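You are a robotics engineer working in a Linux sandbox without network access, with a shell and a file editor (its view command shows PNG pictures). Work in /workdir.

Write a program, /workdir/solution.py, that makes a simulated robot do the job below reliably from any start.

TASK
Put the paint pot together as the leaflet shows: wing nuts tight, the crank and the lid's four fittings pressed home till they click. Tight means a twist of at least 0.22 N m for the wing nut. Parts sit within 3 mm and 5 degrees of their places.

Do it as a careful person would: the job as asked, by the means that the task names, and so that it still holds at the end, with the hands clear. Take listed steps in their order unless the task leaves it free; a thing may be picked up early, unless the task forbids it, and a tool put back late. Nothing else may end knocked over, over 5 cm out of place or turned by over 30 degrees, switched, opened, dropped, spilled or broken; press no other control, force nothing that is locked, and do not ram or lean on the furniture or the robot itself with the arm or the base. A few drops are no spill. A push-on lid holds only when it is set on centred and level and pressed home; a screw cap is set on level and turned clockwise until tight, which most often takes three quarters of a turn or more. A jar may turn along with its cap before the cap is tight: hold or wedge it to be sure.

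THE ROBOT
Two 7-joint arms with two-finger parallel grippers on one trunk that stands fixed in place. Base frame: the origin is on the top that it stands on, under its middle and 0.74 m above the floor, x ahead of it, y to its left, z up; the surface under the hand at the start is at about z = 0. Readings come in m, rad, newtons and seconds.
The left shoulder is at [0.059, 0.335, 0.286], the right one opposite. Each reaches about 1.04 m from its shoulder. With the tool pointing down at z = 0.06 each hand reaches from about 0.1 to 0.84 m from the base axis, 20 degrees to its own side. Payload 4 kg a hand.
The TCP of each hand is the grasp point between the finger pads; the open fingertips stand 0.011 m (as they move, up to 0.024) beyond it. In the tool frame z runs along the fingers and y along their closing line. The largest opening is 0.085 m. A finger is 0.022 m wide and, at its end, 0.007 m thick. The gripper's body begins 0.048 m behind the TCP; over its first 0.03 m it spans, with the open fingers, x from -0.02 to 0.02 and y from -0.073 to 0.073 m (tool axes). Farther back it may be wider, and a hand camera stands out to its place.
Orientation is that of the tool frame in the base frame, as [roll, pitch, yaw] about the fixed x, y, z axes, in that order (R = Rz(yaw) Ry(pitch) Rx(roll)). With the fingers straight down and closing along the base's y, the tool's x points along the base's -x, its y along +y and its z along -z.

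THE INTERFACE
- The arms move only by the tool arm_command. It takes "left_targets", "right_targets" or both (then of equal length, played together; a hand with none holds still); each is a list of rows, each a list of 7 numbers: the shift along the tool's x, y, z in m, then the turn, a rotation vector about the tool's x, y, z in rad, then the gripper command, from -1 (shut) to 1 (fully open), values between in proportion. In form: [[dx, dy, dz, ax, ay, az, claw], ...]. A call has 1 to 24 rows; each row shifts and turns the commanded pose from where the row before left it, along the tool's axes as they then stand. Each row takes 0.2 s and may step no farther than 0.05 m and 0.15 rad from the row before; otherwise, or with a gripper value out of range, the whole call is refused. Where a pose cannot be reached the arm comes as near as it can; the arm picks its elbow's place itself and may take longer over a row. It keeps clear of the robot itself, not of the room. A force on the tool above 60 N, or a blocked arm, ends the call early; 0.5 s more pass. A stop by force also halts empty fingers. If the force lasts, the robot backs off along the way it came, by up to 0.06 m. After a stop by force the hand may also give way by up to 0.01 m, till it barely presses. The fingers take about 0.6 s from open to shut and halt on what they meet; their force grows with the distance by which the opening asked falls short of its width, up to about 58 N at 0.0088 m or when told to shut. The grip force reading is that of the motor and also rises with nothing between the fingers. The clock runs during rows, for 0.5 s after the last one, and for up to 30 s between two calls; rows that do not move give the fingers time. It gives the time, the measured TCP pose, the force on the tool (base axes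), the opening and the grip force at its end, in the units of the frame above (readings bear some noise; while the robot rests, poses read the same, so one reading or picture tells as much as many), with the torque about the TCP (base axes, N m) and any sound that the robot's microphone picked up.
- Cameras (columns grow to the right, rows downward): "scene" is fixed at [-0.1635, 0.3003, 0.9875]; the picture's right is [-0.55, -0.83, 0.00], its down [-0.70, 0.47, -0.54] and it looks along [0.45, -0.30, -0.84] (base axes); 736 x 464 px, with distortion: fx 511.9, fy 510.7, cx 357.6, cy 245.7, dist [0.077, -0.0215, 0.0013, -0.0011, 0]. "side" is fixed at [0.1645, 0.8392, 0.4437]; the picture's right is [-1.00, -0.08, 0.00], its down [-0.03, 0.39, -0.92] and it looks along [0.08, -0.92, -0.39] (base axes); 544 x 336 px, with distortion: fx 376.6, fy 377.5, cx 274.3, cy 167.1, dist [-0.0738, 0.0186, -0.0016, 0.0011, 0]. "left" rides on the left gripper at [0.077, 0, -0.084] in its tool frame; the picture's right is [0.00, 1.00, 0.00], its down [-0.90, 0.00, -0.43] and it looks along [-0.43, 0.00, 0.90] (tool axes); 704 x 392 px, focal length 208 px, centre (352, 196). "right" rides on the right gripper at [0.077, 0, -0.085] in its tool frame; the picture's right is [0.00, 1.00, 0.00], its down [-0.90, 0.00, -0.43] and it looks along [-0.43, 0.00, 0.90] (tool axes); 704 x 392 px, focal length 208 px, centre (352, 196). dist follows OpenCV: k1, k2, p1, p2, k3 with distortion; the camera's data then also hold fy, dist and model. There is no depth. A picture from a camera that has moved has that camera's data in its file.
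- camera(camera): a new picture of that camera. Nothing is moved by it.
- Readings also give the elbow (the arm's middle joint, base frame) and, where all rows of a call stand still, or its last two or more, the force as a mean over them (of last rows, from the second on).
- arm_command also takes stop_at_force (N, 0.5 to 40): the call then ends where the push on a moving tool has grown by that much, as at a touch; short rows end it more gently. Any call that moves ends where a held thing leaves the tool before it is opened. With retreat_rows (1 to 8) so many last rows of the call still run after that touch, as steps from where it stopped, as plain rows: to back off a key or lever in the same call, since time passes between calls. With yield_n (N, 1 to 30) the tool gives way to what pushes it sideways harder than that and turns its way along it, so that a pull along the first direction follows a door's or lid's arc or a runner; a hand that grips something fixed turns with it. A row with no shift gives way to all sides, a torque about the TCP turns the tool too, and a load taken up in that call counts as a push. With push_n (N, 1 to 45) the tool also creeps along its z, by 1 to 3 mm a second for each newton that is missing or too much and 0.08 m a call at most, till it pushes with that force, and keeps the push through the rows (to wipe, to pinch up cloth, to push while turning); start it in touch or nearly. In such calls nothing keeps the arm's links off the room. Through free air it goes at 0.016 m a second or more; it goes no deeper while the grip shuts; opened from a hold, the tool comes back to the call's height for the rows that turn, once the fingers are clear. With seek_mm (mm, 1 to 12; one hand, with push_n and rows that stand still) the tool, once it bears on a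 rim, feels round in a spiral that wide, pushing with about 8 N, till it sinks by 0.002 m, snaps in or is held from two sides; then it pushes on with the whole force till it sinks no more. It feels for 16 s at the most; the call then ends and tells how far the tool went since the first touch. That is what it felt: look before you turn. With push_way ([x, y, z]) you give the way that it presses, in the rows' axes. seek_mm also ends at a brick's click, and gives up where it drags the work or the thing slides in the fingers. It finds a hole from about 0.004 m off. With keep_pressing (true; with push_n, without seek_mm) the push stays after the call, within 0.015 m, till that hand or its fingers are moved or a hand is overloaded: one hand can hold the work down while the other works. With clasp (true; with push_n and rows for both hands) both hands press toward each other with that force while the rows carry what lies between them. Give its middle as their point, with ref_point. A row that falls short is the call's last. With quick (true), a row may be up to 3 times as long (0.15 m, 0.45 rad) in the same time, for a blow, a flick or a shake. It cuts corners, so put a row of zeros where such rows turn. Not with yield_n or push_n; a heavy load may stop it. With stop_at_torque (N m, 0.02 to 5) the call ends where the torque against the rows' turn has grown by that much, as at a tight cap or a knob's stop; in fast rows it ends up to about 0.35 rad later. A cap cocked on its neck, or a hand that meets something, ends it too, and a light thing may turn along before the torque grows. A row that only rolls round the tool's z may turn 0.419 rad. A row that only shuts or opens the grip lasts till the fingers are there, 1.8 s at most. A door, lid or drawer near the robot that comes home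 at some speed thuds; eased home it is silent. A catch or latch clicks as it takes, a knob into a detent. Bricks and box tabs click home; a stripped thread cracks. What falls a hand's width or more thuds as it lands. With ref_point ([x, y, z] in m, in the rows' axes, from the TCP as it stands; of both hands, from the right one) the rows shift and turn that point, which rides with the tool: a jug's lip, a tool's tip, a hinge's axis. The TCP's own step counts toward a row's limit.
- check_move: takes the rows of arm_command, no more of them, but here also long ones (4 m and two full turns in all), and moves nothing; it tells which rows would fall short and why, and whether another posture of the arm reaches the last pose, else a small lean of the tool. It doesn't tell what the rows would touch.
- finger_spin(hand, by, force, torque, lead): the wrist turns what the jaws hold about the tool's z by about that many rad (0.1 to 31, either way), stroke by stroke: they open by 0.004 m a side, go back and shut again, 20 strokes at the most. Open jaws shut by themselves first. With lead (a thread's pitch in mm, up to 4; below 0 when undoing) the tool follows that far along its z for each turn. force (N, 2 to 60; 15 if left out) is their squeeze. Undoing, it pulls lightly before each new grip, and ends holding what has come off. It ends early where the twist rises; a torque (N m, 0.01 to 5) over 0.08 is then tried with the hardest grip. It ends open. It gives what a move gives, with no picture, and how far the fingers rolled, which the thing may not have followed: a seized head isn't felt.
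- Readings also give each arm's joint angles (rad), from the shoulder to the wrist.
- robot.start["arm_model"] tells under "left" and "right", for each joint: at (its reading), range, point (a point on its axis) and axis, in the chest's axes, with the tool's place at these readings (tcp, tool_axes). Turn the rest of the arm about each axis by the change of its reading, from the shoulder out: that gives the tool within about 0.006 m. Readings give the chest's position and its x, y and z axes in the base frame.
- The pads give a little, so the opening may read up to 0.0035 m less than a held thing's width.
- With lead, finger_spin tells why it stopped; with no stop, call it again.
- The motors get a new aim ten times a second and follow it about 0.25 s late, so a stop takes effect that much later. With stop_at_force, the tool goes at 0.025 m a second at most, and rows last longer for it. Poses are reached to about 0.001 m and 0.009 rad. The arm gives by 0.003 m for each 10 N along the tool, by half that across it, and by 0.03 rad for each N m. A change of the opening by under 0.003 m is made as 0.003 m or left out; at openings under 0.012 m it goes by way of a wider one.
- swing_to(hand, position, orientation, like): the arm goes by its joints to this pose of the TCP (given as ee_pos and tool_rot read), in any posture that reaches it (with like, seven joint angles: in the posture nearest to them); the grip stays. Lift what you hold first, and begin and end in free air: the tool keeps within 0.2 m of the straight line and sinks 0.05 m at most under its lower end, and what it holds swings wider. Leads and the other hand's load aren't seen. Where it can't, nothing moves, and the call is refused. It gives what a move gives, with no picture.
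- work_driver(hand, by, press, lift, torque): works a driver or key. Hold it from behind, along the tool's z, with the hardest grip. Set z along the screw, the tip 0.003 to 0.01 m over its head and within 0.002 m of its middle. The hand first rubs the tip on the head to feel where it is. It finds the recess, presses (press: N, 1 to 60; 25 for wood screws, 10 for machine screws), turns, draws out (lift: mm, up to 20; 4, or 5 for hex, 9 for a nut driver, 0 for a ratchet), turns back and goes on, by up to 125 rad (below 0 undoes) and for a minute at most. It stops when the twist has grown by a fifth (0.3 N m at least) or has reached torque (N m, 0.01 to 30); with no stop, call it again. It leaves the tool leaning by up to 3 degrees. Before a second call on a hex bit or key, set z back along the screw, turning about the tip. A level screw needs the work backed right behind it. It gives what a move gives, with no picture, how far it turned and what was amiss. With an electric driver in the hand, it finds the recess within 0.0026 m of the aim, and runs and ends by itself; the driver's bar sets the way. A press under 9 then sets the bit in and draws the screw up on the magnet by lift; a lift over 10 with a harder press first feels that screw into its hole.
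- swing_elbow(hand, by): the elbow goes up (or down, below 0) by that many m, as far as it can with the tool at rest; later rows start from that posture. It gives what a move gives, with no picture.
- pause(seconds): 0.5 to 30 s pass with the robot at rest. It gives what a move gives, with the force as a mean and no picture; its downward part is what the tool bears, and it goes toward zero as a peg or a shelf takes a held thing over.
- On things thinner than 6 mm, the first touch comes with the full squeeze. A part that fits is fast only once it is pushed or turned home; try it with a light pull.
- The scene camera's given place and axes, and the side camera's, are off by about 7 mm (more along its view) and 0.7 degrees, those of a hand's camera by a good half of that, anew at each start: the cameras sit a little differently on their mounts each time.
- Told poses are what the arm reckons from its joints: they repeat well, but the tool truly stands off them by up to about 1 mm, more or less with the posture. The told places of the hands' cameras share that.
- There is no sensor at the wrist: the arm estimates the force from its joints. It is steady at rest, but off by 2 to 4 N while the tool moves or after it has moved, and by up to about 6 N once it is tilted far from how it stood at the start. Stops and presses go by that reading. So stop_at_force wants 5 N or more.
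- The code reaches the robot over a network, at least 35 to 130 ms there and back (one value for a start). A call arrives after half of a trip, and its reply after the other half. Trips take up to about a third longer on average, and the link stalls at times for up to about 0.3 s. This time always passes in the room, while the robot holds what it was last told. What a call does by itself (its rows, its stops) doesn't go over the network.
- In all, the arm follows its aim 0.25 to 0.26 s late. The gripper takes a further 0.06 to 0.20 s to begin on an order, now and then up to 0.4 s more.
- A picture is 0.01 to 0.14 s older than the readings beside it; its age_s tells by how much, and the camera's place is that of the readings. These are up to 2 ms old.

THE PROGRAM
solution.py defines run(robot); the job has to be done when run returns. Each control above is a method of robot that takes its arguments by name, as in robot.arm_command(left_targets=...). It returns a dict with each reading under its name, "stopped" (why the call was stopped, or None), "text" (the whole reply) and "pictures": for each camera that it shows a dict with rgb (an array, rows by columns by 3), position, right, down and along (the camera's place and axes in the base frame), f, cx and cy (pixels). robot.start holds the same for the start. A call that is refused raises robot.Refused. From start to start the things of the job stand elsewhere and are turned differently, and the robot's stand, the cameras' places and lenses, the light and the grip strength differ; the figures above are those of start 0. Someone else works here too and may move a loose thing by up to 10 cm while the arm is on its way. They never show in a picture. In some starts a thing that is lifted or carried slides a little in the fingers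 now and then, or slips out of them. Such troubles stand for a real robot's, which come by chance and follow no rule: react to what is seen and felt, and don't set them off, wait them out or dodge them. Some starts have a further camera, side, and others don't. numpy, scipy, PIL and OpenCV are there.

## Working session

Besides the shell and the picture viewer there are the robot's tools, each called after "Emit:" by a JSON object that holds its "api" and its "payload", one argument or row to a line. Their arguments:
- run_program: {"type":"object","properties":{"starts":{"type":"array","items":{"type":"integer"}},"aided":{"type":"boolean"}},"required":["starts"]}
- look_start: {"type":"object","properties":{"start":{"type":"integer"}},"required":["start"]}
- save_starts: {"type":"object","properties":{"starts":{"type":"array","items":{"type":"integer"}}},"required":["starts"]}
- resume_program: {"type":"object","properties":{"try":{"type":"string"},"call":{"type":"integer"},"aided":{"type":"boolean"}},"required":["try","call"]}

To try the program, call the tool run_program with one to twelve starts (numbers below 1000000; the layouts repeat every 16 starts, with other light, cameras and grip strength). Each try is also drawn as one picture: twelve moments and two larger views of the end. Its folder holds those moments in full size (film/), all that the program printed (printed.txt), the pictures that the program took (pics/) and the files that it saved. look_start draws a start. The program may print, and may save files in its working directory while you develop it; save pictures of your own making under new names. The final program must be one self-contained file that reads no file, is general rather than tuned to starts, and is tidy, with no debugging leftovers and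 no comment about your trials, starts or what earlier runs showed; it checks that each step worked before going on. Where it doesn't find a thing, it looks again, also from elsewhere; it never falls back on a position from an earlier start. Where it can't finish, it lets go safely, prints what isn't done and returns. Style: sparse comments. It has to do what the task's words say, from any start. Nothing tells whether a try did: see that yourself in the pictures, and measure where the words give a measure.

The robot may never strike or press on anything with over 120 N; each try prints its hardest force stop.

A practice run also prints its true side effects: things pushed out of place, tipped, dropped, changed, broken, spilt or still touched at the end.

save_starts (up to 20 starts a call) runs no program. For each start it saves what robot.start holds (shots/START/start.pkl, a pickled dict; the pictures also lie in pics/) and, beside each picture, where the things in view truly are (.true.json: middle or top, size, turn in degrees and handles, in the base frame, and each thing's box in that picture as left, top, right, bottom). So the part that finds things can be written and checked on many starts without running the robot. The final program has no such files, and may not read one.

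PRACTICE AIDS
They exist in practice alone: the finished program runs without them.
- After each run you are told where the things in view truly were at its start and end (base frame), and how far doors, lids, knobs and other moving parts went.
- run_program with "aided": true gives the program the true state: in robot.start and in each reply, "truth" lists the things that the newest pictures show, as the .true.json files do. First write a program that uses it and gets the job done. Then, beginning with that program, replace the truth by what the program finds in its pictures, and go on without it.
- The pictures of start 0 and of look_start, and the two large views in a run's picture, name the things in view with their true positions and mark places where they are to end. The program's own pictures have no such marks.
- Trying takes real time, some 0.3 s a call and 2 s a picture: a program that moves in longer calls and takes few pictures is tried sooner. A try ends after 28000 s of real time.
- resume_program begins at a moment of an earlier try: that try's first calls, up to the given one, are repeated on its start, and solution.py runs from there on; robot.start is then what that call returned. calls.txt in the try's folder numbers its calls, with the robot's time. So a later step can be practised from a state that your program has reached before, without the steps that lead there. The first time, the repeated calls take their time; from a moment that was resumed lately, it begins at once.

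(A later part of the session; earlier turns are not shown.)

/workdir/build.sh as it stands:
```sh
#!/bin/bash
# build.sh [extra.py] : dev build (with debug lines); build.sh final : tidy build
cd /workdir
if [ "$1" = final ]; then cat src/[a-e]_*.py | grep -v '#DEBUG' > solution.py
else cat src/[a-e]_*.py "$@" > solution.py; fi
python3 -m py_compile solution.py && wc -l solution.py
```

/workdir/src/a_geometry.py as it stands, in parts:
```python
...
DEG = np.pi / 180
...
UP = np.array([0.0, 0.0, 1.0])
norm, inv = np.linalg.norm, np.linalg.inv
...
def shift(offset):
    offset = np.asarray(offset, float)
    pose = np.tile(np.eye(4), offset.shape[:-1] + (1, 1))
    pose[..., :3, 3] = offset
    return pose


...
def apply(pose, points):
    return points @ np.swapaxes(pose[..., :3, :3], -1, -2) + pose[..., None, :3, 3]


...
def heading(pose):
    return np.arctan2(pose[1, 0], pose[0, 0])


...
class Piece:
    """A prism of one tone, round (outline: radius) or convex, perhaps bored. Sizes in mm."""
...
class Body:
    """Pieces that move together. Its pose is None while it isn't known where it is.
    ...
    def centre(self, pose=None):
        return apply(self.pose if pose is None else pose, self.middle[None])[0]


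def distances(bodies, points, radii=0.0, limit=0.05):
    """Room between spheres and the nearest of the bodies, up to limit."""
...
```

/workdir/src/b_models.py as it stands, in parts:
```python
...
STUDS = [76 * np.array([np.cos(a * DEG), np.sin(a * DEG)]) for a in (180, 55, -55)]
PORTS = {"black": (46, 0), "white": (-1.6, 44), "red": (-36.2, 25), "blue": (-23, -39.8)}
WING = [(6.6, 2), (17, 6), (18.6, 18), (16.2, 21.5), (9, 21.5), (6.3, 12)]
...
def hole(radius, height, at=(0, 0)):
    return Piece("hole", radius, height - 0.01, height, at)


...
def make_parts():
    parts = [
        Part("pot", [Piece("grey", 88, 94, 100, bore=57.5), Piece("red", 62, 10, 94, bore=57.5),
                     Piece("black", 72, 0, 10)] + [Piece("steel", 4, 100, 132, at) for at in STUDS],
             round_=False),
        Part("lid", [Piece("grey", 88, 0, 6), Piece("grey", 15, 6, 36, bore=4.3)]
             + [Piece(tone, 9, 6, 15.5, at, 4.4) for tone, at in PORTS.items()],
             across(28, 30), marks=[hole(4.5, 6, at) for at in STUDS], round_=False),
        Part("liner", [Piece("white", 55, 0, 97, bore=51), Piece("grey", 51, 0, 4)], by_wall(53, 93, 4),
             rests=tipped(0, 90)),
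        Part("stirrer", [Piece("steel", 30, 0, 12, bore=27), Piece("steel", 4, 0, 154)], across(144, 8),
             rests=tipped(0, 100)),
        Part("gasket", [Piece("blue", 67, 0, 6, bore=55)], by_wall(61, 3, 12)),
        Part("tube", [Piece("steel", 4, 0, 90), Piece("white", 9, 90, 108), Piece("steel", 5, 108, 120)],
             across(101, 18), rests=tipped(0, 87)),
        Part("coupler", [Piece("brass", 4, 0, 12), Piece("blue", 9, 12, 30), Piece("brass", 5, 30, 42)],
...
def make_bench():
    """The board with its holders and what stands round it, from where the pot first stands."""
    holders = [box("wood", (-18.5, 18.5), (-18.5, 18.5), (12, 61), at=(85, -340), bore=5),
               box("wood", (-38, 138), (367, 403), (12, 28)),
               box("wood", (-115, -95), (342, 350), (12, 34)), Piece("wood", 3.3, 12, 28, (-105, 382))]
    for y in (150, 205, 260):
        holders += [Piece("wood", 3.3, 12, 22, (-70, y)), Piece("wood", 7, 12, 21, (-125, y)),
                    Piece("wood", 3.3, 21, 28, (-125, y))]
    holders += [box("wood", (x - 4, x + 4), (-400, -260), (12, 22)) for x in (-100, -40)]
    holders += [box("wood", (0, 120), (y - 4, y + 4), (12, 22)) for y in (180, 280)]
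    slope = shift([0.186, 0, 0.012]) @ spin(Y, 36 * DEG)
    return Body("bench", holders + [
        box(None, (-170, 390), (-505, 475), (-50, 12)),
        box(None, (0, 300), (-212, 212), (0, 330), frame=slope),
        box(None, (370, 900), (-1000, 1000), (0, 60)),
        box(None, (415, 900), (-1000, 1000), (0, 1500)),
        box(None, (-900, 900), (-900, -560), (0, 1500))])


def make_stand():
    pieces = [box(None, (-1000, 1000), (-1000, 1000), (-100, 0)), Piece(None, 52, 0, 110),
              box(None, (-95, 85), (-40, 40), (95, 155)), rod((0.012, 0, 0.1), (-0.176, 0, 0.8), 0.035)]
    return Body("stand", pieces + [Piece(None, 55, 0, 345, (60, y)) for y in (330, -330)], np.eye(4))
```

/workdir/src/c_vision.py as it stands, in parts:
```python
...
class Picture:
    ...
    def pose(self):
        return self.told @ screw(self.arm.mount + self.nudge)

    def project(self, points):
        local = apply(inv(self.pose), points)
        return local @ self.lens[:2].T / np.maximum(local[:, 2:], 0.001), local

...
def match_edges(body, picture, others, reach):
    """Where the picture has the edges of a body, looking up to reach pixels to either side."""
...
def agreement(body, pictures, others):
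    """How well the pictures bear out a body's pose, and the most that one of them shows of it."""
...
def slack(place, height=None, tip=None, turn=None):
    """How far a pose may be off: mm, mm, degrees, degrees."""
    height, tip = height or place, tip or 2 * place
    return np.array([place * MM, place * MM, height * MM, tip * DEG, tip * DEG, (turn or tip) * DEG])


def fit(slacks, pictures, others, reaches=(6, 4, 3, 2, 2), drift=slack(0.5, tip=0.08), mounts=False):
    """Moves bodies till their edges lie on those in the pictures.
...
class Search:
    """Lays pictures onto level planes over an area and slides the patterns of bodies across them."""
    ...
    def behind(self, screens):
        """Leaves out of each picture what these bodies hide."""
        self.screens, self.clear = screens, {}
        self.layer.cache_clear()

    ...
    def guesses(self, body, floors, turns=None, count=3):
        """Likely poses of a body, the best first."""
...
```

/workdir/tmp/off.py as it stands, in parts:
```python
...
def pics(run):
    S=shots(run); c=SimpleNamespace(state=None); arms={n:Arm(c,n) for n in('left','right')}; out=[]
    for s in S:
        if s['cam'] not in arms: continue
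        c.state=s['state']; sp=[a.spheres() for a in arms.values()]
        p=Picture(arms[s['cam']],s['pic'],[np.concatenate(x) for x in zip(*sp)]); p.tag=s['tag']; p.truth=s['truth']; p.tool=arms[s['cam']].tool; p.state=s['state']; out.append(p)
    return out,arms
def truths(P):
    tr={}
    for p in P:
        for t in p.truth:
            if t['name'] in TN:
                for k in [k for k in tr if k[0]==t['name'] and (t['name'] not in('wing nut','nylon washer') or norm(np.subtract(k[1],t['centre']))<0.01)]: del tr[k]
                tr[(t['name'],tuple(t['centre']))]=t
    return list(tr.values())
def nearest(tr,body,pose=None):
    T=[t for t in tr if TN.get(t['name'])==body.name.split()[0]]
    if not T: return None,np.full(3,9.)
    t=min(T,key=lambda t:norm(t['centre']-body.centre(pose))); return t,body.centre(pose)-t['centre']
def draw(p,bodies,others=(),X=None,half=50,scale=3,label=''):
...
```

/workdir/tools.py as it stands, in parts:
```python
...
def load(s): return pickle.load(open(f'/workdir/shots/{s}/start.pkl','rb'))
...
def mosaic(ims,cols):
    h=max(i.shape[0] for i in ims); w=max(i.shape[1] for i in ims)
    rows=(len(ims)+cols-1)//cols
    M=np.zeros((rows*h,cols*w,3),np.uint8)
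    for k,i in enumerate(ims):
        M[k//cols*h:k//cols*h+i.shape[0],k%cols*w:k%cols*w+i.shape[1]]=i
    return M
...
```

```bash
cd /workdir/tmp; cat > t.py <<'EOF'
from off import *
ims=[]; out={}
for run in sys.argv[1:]:
    P,arms=pics(f'022_start{run}'); SV=[p for p in P if p.tag=='survey']; tr=truths(SV)
    parts=make_parts(); bench=make_bench(); stand=make_stand(); lid,pot=parts['lid'],parts['pot']
    P0=np.array([t['centre'] for t in tr if t['name']=='paint pot'][0])*[1,1,0]
    pot.pose=shift(P0+UP*0.012); bench.pose=shift(P0); lid.pose=shift(P0+[0.06,0.23,0.022])
    C=[p for p in P if p.tag=='calib']; t=time.process_time()
    fit({lid:slack(10,0.2,0.1,2),pot:slack(10,0.2,0.1,2)},C,[lid,pot],reaches=(10,8,6,4,3,2,2),mounts=True)
    print(run,(lid.pose[:3,3]-P0)*1000,(pot.pose[:3,3]-P0)*1000,np.round([heading(lid.pose)/DEG,heading(pot.pose)/DEG],2),[(a.mount*1000).round(1) for a in arms.values()],np.round([agreement(b,C,[lid,pot])[0] for b in (lid,pot)],2),'%.1f'%(time.process_time()-t))
    print('     nudge rms',np.sqrt(np.mean([p.nudge**2 for p in C],0))*1000)
    out[run]=[a.mount for a in arms.values()]
    if len(ims)<6: ims+=[draw(C[2],[lid],[pot],half=110,scale=2.4),draw(C[6],[pot],[lid],half=110,scale=2.4),draw([p for p in P if p.tag=='paint pot'][1],[pot],[lid],half=110,scale=2.4)]
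pickle.dump(out,open('mounts.pkl','wb'))
cv2.imwrite('a.png',mosaic(ims,3))
EOF
python3 t.py 23 19 16 17 18 21 25 26 27 28 31
```

```text
23 [ 60.3542 229.7817  21.9527] [-0.6018 -0.5189 12.115 ] [-0.04 -0.15] [array([ 0.4, -5.7,  4.5,  0.4,  0.9, -2.9]), array([ 2.2, -1.6, -4. , -1. , -3.5,  4.5])] [0.88 0.52] 1.3
     nudge rms [0.1659 0.2671 0.1848 0.3721 0.4873 0.4151]
19 [ 60.2144 229.5036  22.0665] [ 0.1879 -0.6657 11.8908] [ 0.24 -0.19] [array([-2.1,  0.6,  2.7,  2.4, -1.9, -1.2]), array([ 4.6, -1.4,  0.6,  3.8, -2.4, -5.9])] [0.85 0.47] 1.3
     nudge rms [0.2358 0.207  0.2715 0.6376 0.5895 0.3596]
16 [ 59.4668 230.0193  22.1638] [-0.6201 -0.0694 11.8445] [ 0.07 -0.18] [array([ 1. ,  1.5, -1.4, -3. ,  5.2, -2.2]), array([ 0.8, -1.2,  1.1, -1.2, -7.6,  2.3])] [0.85 0.45] 1.1
     nudge rms [0.3998 0.2292 0.2474 0.5195 0.8773 0.5193]
17 [ 59.4355 229.7458  22.0012] [-0.5099 -0.6992 12.0474] [ 0.15 -0.05] [array([-1.7, -0.4, -3.1,  6.3,  7.6,  0.1]), array([ 1.8,  1.4, 10.2,  4.9,  1.5, -4.1])] [0.86 0.47] 1.2
     nudge rms [0.1724 0.2628 0.2224 0.4196 0.4837 0.4361]
18 [ 59.781  229.9334  22.0647] [-0.9264  0.0665 11.8191] [ 0.14 -0.12] [array([ -1.8,  -0.7,   3.6,  -0.1,  -2. , -11. ]), array([ 1.5,  2.3,  5.3, -6.9,  3.4,  5.6])] [0.86 0.46] 1.1
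     nudge rms [0.3766 0.2046 0.2901 0.4941 1.0013 0.5809]
21 [ 60.0838 229.6962  21.9867] [-0.368  -0.05   11.9732] [ 0.02 -0.18] [array([-4.2, -3.2, -4.6,  5.9, -0.9, -1. ]), array([ 1.4,  0. ,  2.1, -4.7,  0.1, -4.7])] [0.85 0.49] 1.2
     nudge rms [0.2282 0.1751 0.3001 0.3954 0.4229 0.5917]
25 [ 59.8223 230.3113  21.9735] [-0.9828  0.0935 11.9938] [-0.08 -0.26] [array([0.1, 1.7, 3.5, 1.7, 5.6, 3.7]), array([-2.5,  1.7,  2.7,  0.3,  2.9,  0.4])] [0.86 0.48] 1.1
     nudge rms [0.2482 0.2433 0.2268 0.3998 0.6665 0.4255]
26 [ 58.5123 229.0066  21.9675] [-1.063  -1.285  12.0169] [0.17 0.23] [array([ 0.9, -1.8,  1.8,  2.4,  5.5, -6.6]), array([-2.2, -2.2,  4.7,  2.2,  5.9, -6.9])] [0.88 0.46] 1.2
     nudge rms [0.3263 0.2512 0.2294 0.5187 0.4189 0.4852]
27 [ 60.1993 229.3125  21.8162] [-0.1916 -0.7957 12.0293] [-0.02 -0.04] [array([ 0. , -2.6,  0.4, -0.1,  2.8,  2.8]), array([ 1.8,  1. , -1.1, -1.1,  4.5,  1.4])] [0.87 0.46] 1.2
     nudge rms [0.3506 0.3137 0.3639 0.6791 0.4286 0.5203]
28 [ 59.8287 230.2099  22.1174] [-1.0583  0.0744 11.8317] [ 0.03 -0.21] [array([-1.6,  4. , -6.9,  5.5,  9.2,  0.4]), array([-9.2, -3. ,  5.3, -5.1,  0.6, -9.7])] [0.87 0.45] 1.2
     nudge rms [0.3082 0.1562 0.1611 0.4075 0.4929 0.5669]
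31 [ 60.4729 230.0944  22.0134] [-0.1742 -0.0195 11.9956] [ 0.03 -0.23] [array([ 3.3,  0.9,  3.5,  2.3,  3.1, -0.1]), array([-1.1,  1.1, -1. ,  5.2, -2.4,  0.5])] [0.86 0.47] 1.1
     nudge rms [0.1631 0.2412 0.195  0.5014 0.54   0.4124]
```

View /workdir/tmp/a.png

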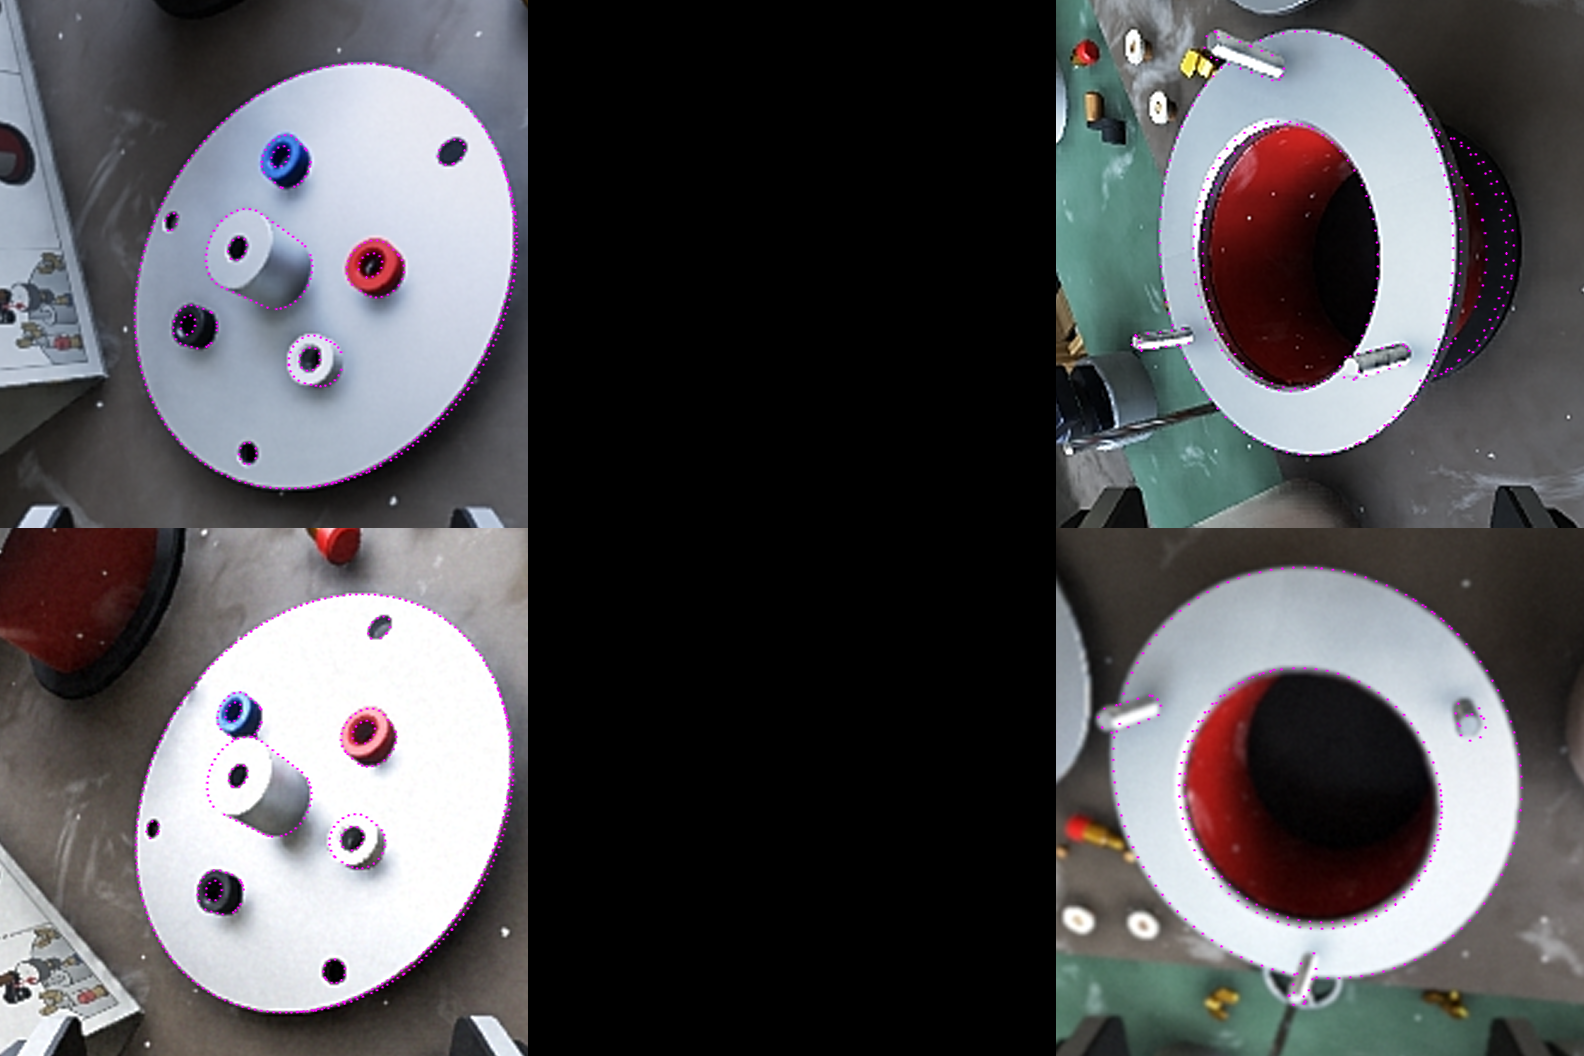

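```bash
cd /workdir; sed -i 's/Piece("red", 62, 10, 94, bore=57.5),/Piece(None, 62, 10, 94, bore=57.5),/; s/Piece("black", 72, 0, 10)\]/Piece(None, 73, 0, 14, bore=57.5)]/' src/b_models.py; ./build.sh; cd tmp; cat > t.py <<'EOF'
from off import *
M=pickle.load(open('mounts.pkl','rb')); R={}
for run in M:
    P,arms=pics(f'022_start{run}'); tr=truths(P[:7])
    for a,m in zip(arms.values(),M[run]): a.mount=m
    parts=make_parts(); lid,pot=parts['lid'],parts['pot']
    P0=np.array([t['centre'] for t in tr if t['name']=='paint pot'][0])*[1,1,0]
    pot.pose=shift(P0+UP*0.012); lid.pose=shift(P0+[0.06,0.23,0.022])
    for b,C in ((lid,[p for p in P if p.tag=='calib']),(pot,[p for p in P if p.tag=='paint pot'])):
        fit({b:slack(3,1,0.1,1)},C,[b],reaches=(4,3,2))
        B=[Body('p',[q],b.pose) for q in b.pieces+b.marks if q.tone]
        fit({x:slack(1,1,0.01) for x in B},C,[b],reaches=(2,2,2,2))
        for k,x in enumerate(B):
            ms=[m for m in (match_edges(x,p,[b],2) for p in C) if m]
            off=np.concatenate([m.offsets*m.picture.project(apply(x.pose,m.points))[1][:,2]/208 for m in ms]); w=np.concatenate([m.strength for m in ms])
            loc=np.concatenate([apply(x.pieces[0].inverse,m.points) for m in ms]); inner=np.hypot(loc[:,0],loc[:,1])<x.pieces[0].radius-0.001
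            av=lambda s:(off*w)[s].sum()/(w[s].sum()+1e-9)
            R.setdefault((b.name,k,x.pieces[0].tone),[]).append(np.r_[x.centre()-B[0].centre(),av(~inner),av(inner)]*1000)
for k,v in R.items(): print(k,np.mean(v,0).round(2),np.std(v,0).round(2))
EOF
python3 t.py
```

```text
949 solution.pyTraceback (most recent call last):
  File "/workdir/tmp/t.py", line 15, in <module>
    off=np.concatenate([m.offsets*m.picture.project(apply(x.pose,m.points))[1][:,2]/208 for m in ms]); w=np.concatenate([m.strength for m in ms])
ValueError: need at least one array to concatenate
```

```bash
cd /workdir/tmp; sed -i 's/^            off=np/            if not ms: continue\n            off=np/' t.py; python3 t.py
```

```text
('lid', 0, 'grey') [ 0.    0.    0.   -0.05  0.  ] [0.   0.   0.   0.01 0.  ]
('lid', 1, 'grey') [-0.16 -0.1  18.19 -0.32  0.2 ] [0.04 0.09 0.09 0.03 0.12]
('lid', 2, 'black') [46.19  0.12  8.26  0.12 -0.29] [0.06 0.09 0.12 0.12 0.13]
('lid', 3, 'white') [-1.64 44.31  8.57  0.3   0.21] [0.22 0.13 0.23 0.06 0.12]
('lid', 4, 'red') [-36.29  24.76   8.12   0.17   0.6 ] [0.14 0.08 0.13 0.08 0.19]
('lid', 5, 'blue') [-22.92 -39.68   8.04   0.24   0.4 ] [0.13 0.13 0.1  0.1  0.11]
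('lid', 6, 'hole') [-76.13  -0.04   2.79  -0.05   0.  ] [0.06 0.12 0.08 0.1  0.  ]
('lid', 7, 'hole') [43.55 62.29  3.12 -0.21  0.  ] [0.13 0.09 0.08 0.11 0.  ]
('lid', 8, 'hole') [ 43.58 -62.28   3.01  -0.16   0.  ] [0.17 0.09 0.07 0.15 0.  ]
('pot', 0, 'grey') [ 0.    0.    0.   -0.01  0.59] [0.   0.   0.   0.03 0.18]
('pot', 1, 'steel') [-76.03  -0.21  18.86  -0.34   0.  ] [0.21 0.29 0.29 0.14 0.  ]
('pot', 2, 'steel') [43.69 62.16 18.68 -0.43  0.  ] [0.17 0.29 0.28 0.16 0.  ]
('pot', 3, 'steel') [ 43.19 -62.2   19.18  -0.31   0.  ] [0.3  0.19 0.35 0.22 0.  ]
```

```bash
cd /workdir; python3 - <<'EOF'
s=open('src/b_models.py').read()
s=s.replace('"white": (-1.6, 44), "red": (-36.2, 25)','"white": (-1.6, 44.1), "red": (-36.2, 24.8)').replace("Piece(tone, 9, 6, 15.5, at, 4.4)","Piece(tone, 9.2, 6, 16, at, 4.3)").replace('Piece("grey", 15, 6, 36, bore=4.3)','Piece("grey", 14.8, 6, 36, bore=4.2)')
s=s.replace("bore=57.5","bore=57").replace('Piece("steel", 4, 100, 132, at)','Piece("steel", 3.8, 100, 132, at)').replace("hole(4.5, 6, at)","hole(4.4, 6, at)")
open('src/b_models.py','w').write(s)
EOF
./build.sh; cd tmp; cat > t.py <<'EOF'
from off import *
M=pickle.load(open('mounts.pkl','rb'))
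for run in sys.argv[1:]:
    P,arms=pics(f'022_start{run}'); SV=P[:7]; tr=truths(SV)
    for a,m in zip(arms.values(),M[run]): a.mount=m
    parts=make_parts(); bench=make_bench(); stand=make_stand(); known=[stand]
    t=time.process_time(); se=Search(SV,(-0.08,-0.7),(0.64,0.56)); se.behind([stand])
    g=se.guesses(bench,[-0.05],turns=[0]); print('bench',[(round(float(s),2),p[:3,3].round(3).tolist()) for s,p in g]); bench.pose=g[0][1]; fit({bench:slack(5,0.5,0.1,1)},SV,[]); print(bench.pose[:3,3],agreement(bench,SV,[])[0]); known.append(bench); se.behind(known)
    for n in ('lid','pot','liner','gasket','tube','stirrer','gauge','valve','coupler','crank','washer 1','washer 2','washer 3','nut 1','nut 2','nut 3'):
        b=parts[n]; t0=time.process_time(); g=se.guesses(b,[0,0.012,0.022],turns=[0] if n=='pot' else None); t1=time.process_time(); res=[]
        for s,p in g:
            if distances(known,apply(p,b.skin)).min()<-0.008: continue
            b.pose=p; fit({b:slack(4,tip=8)},SV,known,reaches=(3,2,2)); res.append((agreement(b,SV,known)[0],s,b.pose,distances(known,apply(b.pose,b.skin)).min()))
            if len(res)==6: break
        print(n.ljust(9),' '.join('%s%.2f/%.2f/%d'%('*' if norm(nearest(tr,b,p)[1])<0.009 else ' ',s,a,d*1000) for a,s,p,d in res),'| %.1f %.1f'%(t1-t0,time.process_time()-t1))
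        if res: b.pose=max(res,key=lambda r:r[0]+r[1])[2]; known.append(b)
        if n in('pot','liner'): se.behind(list(known))
EOF
python3 t.py 16 17 25
```

```text
949 solution.py
bench [(0.43, [-0.028, 0.028, 0.114]), (0.36, [0.015, 0.025, 0.114]), (0.34, [0.038, -0.175, 0.114])]
[-0.0274  0.0269  0.1143] 0.1548285108997111
lid        0.22/0.15/8  0.22/0.16/20  0.21/0.14/7  0.21/0.16/10  0.21/0.13/19  0.21/0.18/-4 | 8.6 0.3
pot        | 0.7 0.0
liner      | 4.4 0.0
gasket    *0.47/0.94/-2  0.46/0.92/-12 *0.46/0.95/7  0.24/0.13/-2  0.24/0.15/6  0.24/0.11/-1 | 1.0 0.3
tube       0.31/0.38/0  0.25/0.25/21  0.25/0.29/11  0.24/0.21/12  0.24/0.21/21  0.23/0.29/21 | 2.5 0.2
stirrer    0.25/0.27/-3  0.25/0.32/-1  0.24/0.14/-1  0.23/0.16/0  0.23/0.24/4  0.22/0.24/-2 | 2.7 0.3
gauge      0.27/0.49/-5  0.27/0.36/-3  0.27/0.70/-4  0.27/0.37/-5  0.27/0.38/-5  0.26/0.40/-5 | 3.6 0.2
valve      0.38/0.28/-2  0.35/0.35/-2  0.35/0.61/-6 | 1.1 0.1
coupler    0.28/0.00/-2  0.27/0.31/-3  0.27/0.00/-2  0.27/0.36/-2  0.27/0.35/-2  0.27/0.39/-4 | 1.1 0.2
crank      0.76/0.47/-7  0.68/0.40/-6  0.68/0.63/-6  0.67/0.68/-4  0.66/0.64/-7  0.65/0.44/-6 | 7.0 0.2
washer 1   0.31/0.22/0  0.29/0.13/-1  0.29/0.37/6  0.20/0.17/-1 | 0.1 0.1
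washer 2   0.31/0.18/0  0.29/0.13/-1  0.29/0.40/0  0.20/0.17/-1 | 0.0 0.1
washer 3   0.31/0.18/0  0.29/0.13/-1  0.29/0.40/0  0.20/0.17/-1 | 0.0 0.1
nut 1      | 1.7 0.0
nut 2      | 1.7 0.0
nut 3      | 1.7 0.0
bench [(0.4, [-0.038, 0.028, 0.114]), (0.34, [0.012, 0.025, 0.114]), (0.31, [0.625, -0.24, 0.114])]
[-0.0382  0.028   0.1143] 0.18390259749190438
lid        0.22/0.16/-1  0.22/0.17/-2  0.22/0.20/-4  0.21/0.20/10  0.21/0.21/7  0.20/0.18/18 | 8.7 0.2
pot        | 0.5 0.0
liner      0.22/0.15/-6 | 3.5 0.1
gasket    *0.48/0.95/-2 *0.45/0.96/-1  0.24/0.14/-2  0.24/0.12/0  0.24/0.15/-2  0.23/0.16/-2 | 0.9 0.3
tube       0.28/0.12/11  0.28/0.44/-3  0.27/0.13/21  0.27/0.14/12  0.26/0.12/21  0.24/0.52/-4 | 2.6 0.2
stirrer    0.21/0.09/-1  0.20/0.09/-1 | 2.6 0.2
gauge      0.27/0.62/-5  0.27/0.30/-4  0.27/0.32/-5  0.27/0.68/-5  0.26/0.29/-4  0.26/0.37/-3 | 4.0 0.2
valve      0.22/0.25/-3 | 1.2 0.0
coupler    0.29/0.00/-2  0.28/0.00/-2  0.27/0.27/-3  0.27/0.29/-2  0.27/0.27/-2  0.27/0.28/-2 | 0.9 0.1
crank      0.61/0.26/-7  0.60/0.20/-7  0.57/0.00/-2  0.54/0.20/-2  0.52/0.00/-3  0.52/0.10/-2 | 7.5 0.3
washer 1   0.23/0.00/-3  0.22/0.13/22  0.21/0.14/11  0.21/0.59/-5  0.20/0.00/11 | 0.1 0.2
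washer 2   0.23/0.00/-3  0.22/0.13/22  0.21/0.14/11  0.21/0.39/-6  0.20/0.00/11 | 0.0 0.2
washer 3   0.23/0.00/-3  0.22/0.13/22  0.21/0.14/11  0.21/0.39/-6  0.20/0.00/11 | 0.0 0.2
nut 1      | 1.7 0.0
nut 2      | 1.7 0.0
nut 3      | 1.7 0.0
bench [(0.37, [-0.003, 0.045, 0.114]), (0.36, [-0.025, 0.05, 0.114]), (0.33, [0.59, -0.14, 0.114])]
[-0.0026  0.0452  0.1143] 0.15224775925877268
lid        0.21/0.16/-1  0.21/0.17/-1  0.20/0.18/19  0.20/0.18/11  0.20/0.18/-1  0.20/0.16/10 | 7.9 0.2
pot        | 0.5 0.0
liner      0.25/0.16/-5 | 3.2 0.0
gasket     0.23/0.14/-1  0.22/0.15/-1  0.22/0.00/0  0.21/0.17/0 | 0.7 0.2
tube       0.39/0.32/-1  0.30/0.39/-1 | 1.9 0.1
stirrer    | 2.7 0.0
gauge      0.23/0.15/21  0.23/0.18/11  0.22/0.18/3  0.22/0.18/-2  0.22/0.16/21  0.22/0.16/0 | 3.3 0.2
valve      | 1.1 0.0
coupler    0.26/0.19/-2  0.25/0.28/-2  0.25/0.34/-2  0.24/0.00/-1  0.24/0.00/-1  0.22/0.34/0 | 1.1 0.1
crank      0.39/0.25/-5  0.38/0.29/-4  0.38/0.37/0  0.38/0.21/0  0.37/0.27/0  0.36/0.26/-2 | 8.0 0.2
washer 1   | 0.1 0.0
washer 2   | 0.0 0.0
washer 3   | 0.0 0.0
nut 1      | 2.2 0.0
nut 2      | 2.1 0.0
nut 3      | 2.1 0.0
```

```bash
cd /workdir; python3 - <<'EOF'
s=open('src/b_models.py').read()
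s=s.replace('''    return Body("bench", holders + [''','''    bench = Body("bench", holders + [''').replace('''(-900, -560), (0, 1500))])
''','''(-900, -560), (0, 1500))])
    bench.rests = [np.eye(4)]
    return bench
''')
open('src/b_models.py','w').write(s)
EOF
./build.sh; cd tmp; sed -i 's/se.guesses(bench,\[-0.05\]/se.guesses(bench,[0]/' t.py; python3 t.py 16 17 25
```

```text
951 solution.py
bench [(0.65, [0.368, -0.145, 0.0]), (0.51, [0.385, -0.145, 0.0]), (0.49, [0.35, -0.145, 0.0])]
[ 0.3696 -0.1431  0.0002] 0.4635558753279899
lid       *0.60/0.75/6 *0.49/0.69/3  0.23/0.18/1  0.23/0.15/-5  0.23/0.18/-3  0.23/0.21/-2 | 7.5 0.4
pot       *0.70/0.59/-1 *0.57/0.37/6  0.44/0.18/0  0.42/0.17/9  0.37/0.19/-2  0.37/0.20/0 | 0.5 0.5
liner      0.67/0.31/9 *0.62/0.28/0  0.57/0.20/8  0.47/0.20/-2  0.46/0.18/-2  0.45/0.20/-2 | 3.2 0.4
gasket    *0.93/0.90/0 *0.90/0.90/0  0.31/0.15/0  0.30/0.19/-6  0.30/0.16/-6  0.29/0.16/-4 | 0.8 0.3
tube       0.74/0.30/-5  0.69/0.22/9  0.60/0.28/-1  0.59/0.17/-1  0.57/0.15/-1  0.55/0.23/-1 | 2.0 0.2
stirrer   *0.54/0.59/0  0.52/0.13/-7  0.51/0.12/-1  0.51/0.16/-1  0.51/0.13/-4  0.50/0.14/-1 | 2.2 0.3
gauge      0.36/0.21/10  0.35/0.14/0  0.35/0.17/10  0.34/0.23/0  0.34/0.27/21  0.33/0.21/0 | 3.1 0.2
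valve      0.72/0.44/-2  0.71/0.33/-1  0.68/0.35/-3  0.68/0.23/-2  0.67/0.40/-2  0.63/0.40/-1 | 1.2 0.2
coupler   *0.59/0.69/0 *0.33/0.54/6  0.30/0.36/9  0.29/0.27/9  0.28/0.30/0  0.27/0.27/-1 | 1.1 0.2
crank      0.70/0.35/0  0.69/0.34/-3  0.61/0.34/-3  0.61/0.33/-1  0.60/0.33/-1  0.59/0.33/-1 | 9.0 0.2
washer 1  *0.75/0.85/3 *0.66/0.92/3  0.65/0.00/10  0.64/0.00/0  0.64/0.40/-6 *0.55/0.84/3 | 0.1 0.2
washer 2  *0.75/0.85/0 *0.66/0.92/3  0.65/0.00/10  0.64/0.00/0  0.64/0.40/-6  0.55/0.00/0 | 0.0 0.2
washer 3  *0.75/0.85/0 *0.66/0.92/3  0.65/0.00/10  0.64/0.00/0  0.64/0.40/-6  0.55/0.00/0 | 0.0 0.2
nut 1     *0.75/0.82/0 *0.72/0.83/0 *0.71/0.83/0  0.61/0.43/0 *0.60/0.55/0  0.60/0.43/0 | 1.5 0.3
nut 2     *0.75/0.77/-1 *0.72/0.82/-1 *0.71/0.78/-1  0.61/0.40/0 *0.60/0.55/0  0.60/0.40/0 | 1.9 0.3
nut 3     *0.75/0.77/-1 *0.72/0.81/-1 *0.71/0.78/-1  0.61/0.42/0 *0.60/0.55/0  0.60/0.41/0 | 2.3 0.3
bench [(0.58, [0.368, -0.145, 0.0]), (0.49, [0.35, -0.145, 0.0]), (0.49, [0.382, -0.147, 0.0])]
[ 0.369  -0.1448 -0.0003] 0.4904190665694688
lid       *0.62/0.79/6 *0.46/0.58/2  0.23/0.17/-1  0.23/0.15/-3  0.22/0.21/-3  0.22/0.20/1 | 8.3 0.4
pot       *0.54/0.56/0  0.42/0.20/-1  0.42/0.25/9  0.42/0.26/8  0.42/0.20/9  0.33/0.20/-2 | 0.6 0.5
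liner      0.60/0.26/9 *0.57/0.23/0  0.55/0.18/8  0.54/0.28/9  0.51/0.17/0  0.51/0.20/0 | 3.7 0.4
gasket    *0.96/0.90/0 *0.87/0.90/0  0.29/0.17/-3  0.29/0.15/-4  0.29/0.20/-5  0.28/0.17/-4 | 1.0 0.4
tube       0.67/0.33/-5  0.66/0.20/9  0.54/0.24/-5  0.53/0.15/-1  0.53/0.15/-1  0.52/0.22/-4 | 2.1 0.2
stirrer    0.50/0.18/-1  0.49/0.18/-1  0.48/0.20/-1  0.48/0.14/-1  0.48/0.16/-1  0.47/0.15/-1 | 2.4 0.3
gauge     *0.38/0.69/1  0.37/0.25/8  0.35/0.30/-2  0.34/0.20/9  0.33/0.20/0  0.33/0.33/0 | 3.4 0.2
valve      0.73/0.41/-1  0.73/0.26/-3  0.69/0.42/-1  0.66/0.27/-1  0.66/0.19/-2  0.63/0.33/-2 | 1.0 0.2
coupler   *0.57/0.74/0  0.30/0.33/1  0.30/0.24/-2  0.29/0.26/-1  0.29/0.46/9  0.27/0.15/-2 | 1.1 0.3
crank      0.66/0.18/-8  0.66/0.44/-6  0.64/0.32/-6  0.64/0.35/0  0.63/0.30/-3  0.58/0.28/0 | 7.9 0.3
washer 1  *0.77/0.93/3 *0.71/0.93/3 *0.69/0.87/3  0.59/0.00/0 *0.55/0.93/3  0.51/0.71/0 | 0.1 0.4
washer 2  *0.77/0.92/0 *0.71/0.93/3 *0.69/0.87/3  0.59/0.00/0 *0.55/0.90/0  0.51/0.71/0 | 0.0 0.5
washer 3  *0.77/0.92/0 *0.71/0.93/3 *0.69/0.87/3  0.59/0.00/0 *0.55/0.91/0  0.51/0.71/0 | 0.0 0.5
nut 1     *0.79/0.77/0 *0.78/0.79/0 *0.75/0.83/0 *0.70/0.71/0 *0.70/0.72/1 *0.68/0.71/1 | 2.6 0.5
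nut 2     *0.79/0.79/-1 *0.78/0.66/-1 *0.75/0.84/-1 *0.70/0.71/0 *0.70/0.72/1 *0.68/0.71/1 | 2.7 0.6
nut 3     *0.79/0.76/-1 *0.78/0.67/-1 *0.75/0.84/-1 *0.70/0.71/0 *0.70/0.72/1 *0.68/0.71/1 | 1.9 0.3
bench [(0.62, [0.32, -0.095, 0.0]), (0.51, [0.337, -0.095, 0.0]), (0.43, [0.38, -0.095, 0.0])]
[ 0.3197 -0.0948  0.0003] 0.5180299403531714
lid       *0.63/0.78/5 *0.48/0.60/0  0.23/0.19/-3  0.23/0.19/-3  0.22/0.19/-1  0.22/0.21/-1 | 9.9 0.6
pot       *0.68/0.60/0  0.47/0.33/7  0.35/0.23/0  0.35/0.22/-4  0.30/0.22/0 | 0.8 0.6
liner      0.58/0.21/9  0.57/0.19/-5  0.56/0.17/-4  0.53/0.21/-4  0.53/0.17/-4  0.53/0.18/-5 | 4.2 0.7
gasket    *0.95/0.92/0 *0.87/0.92/0  0.30/0.21/-4  0.30/0.21/-6  0.30/0.20/-6  0.28/0.20/-4 | 1.0 0.4
tube       0.72/0.45/-6  0.72/0.25/0  0.63/0.21/-1  0.61/0.22/0  0.60/0.19/-1  0.57/0.17/-1 | 2.4 0.3
stirrer    0.46/0.20/-4  0.43/0.20/-7 *0.42/0.53/0  0.33/0.22/8  0.32/0.21/0  0.28/0.21/0 | 2.7 0.5
gauge      0.36/0.16/0 *0.35/0.72/-1  0.34/0.26/7  0.32/0.22/3  0.29/0.22/8 *0.29/0.53/4 | 3.5 0.4
valve      0.73/0.30/-2  0.68/0.35/-2  0.67/0.19/-2  0.64/0.23/-2  0.63/0.32/-4  0.62/0.21/-2 | 1.3 0.4
coupler   *0.52/0.75/0  0.30/0.36/-2  0.28/0.30/-2  0.28/0.41/4  0.27/0.27/-2  0.27/0.32/-2 | 1.3 0.3
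crank      0.67/0.38/0  0.66/0.27/-2  0.61/0.27/-3  0.58/0.27/-2  0.57/0.37/-2  0.57/0.46/-2 | 7.3 0.2
washer 1   0.74/0.19/9  0.73/0.12/0 *0.72/0.92/3 *0.70/0.84/3 *0.50/0.91/3  0.49/0.31/-1 | 0.1 0.2
washer 2   0.74/0.19/9  0.73/0.12/0 *0.72/0.92/0 *0.70/0.84/3 *0.50/0.81/0  0.49/0.31/-1 | 0.0 0.2
washer 3   0.74/0.19/9  0.73/0.12/0 *0.72/0.92/0 *0.70/0.84/3 *0.50/0.81/0  0.49/0.31/-1 | 0.0 0.3
nut 1     *0.62/0.74/0 *0.62/0.46/-1 *0.60/0.75/0 *0.59/0.58/0 *0.59/0.64/0 *0.56/0.46/0 | 1.8 0.3
nut 2     *0.62/0.73/-1 *0.62/0.46/-1 *0.60/0.75/0 *0.59/0.57/-1 *0.59/0.64/0 *0.56/0.40/-1 | 2.0 0.3
nut 3     *0.62/0.73/-1 *0.62/0.46/-1 *0.60/0.75/0 *0.59/0.57/-1 *0.59/0.64/0 *0.56/0.41/-1 | 1.7 0.3
```

```bash
cd /workdir && ls && wc -l src/*.py && cat build.sh
```

```text
__pycache__
build.sh
dev.py
m1.py
m2.py
meas.py
pics
runs
shots
solution.py
src
start0
tmp
tools.py
  213 src/a_geometry.py
  105 src/b_models.py
  281 src/c_vision.py
  259 src/d_arm.py
   93 src/d_plan.py
  951 total
#!/bin/bash
# build.sh [extra.py] : dev build (with debug lines); build.sh final : tidy build
cd /workdir
if [ "$1" = final ]; then cat src/[a-e]_*.py | grep -v '#DEBUG' > solution.py
else cat src/[a-e]_*.py "$@" > solution.py; fi
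python3 -m py_compile solution.py && wc -l solution.py
```

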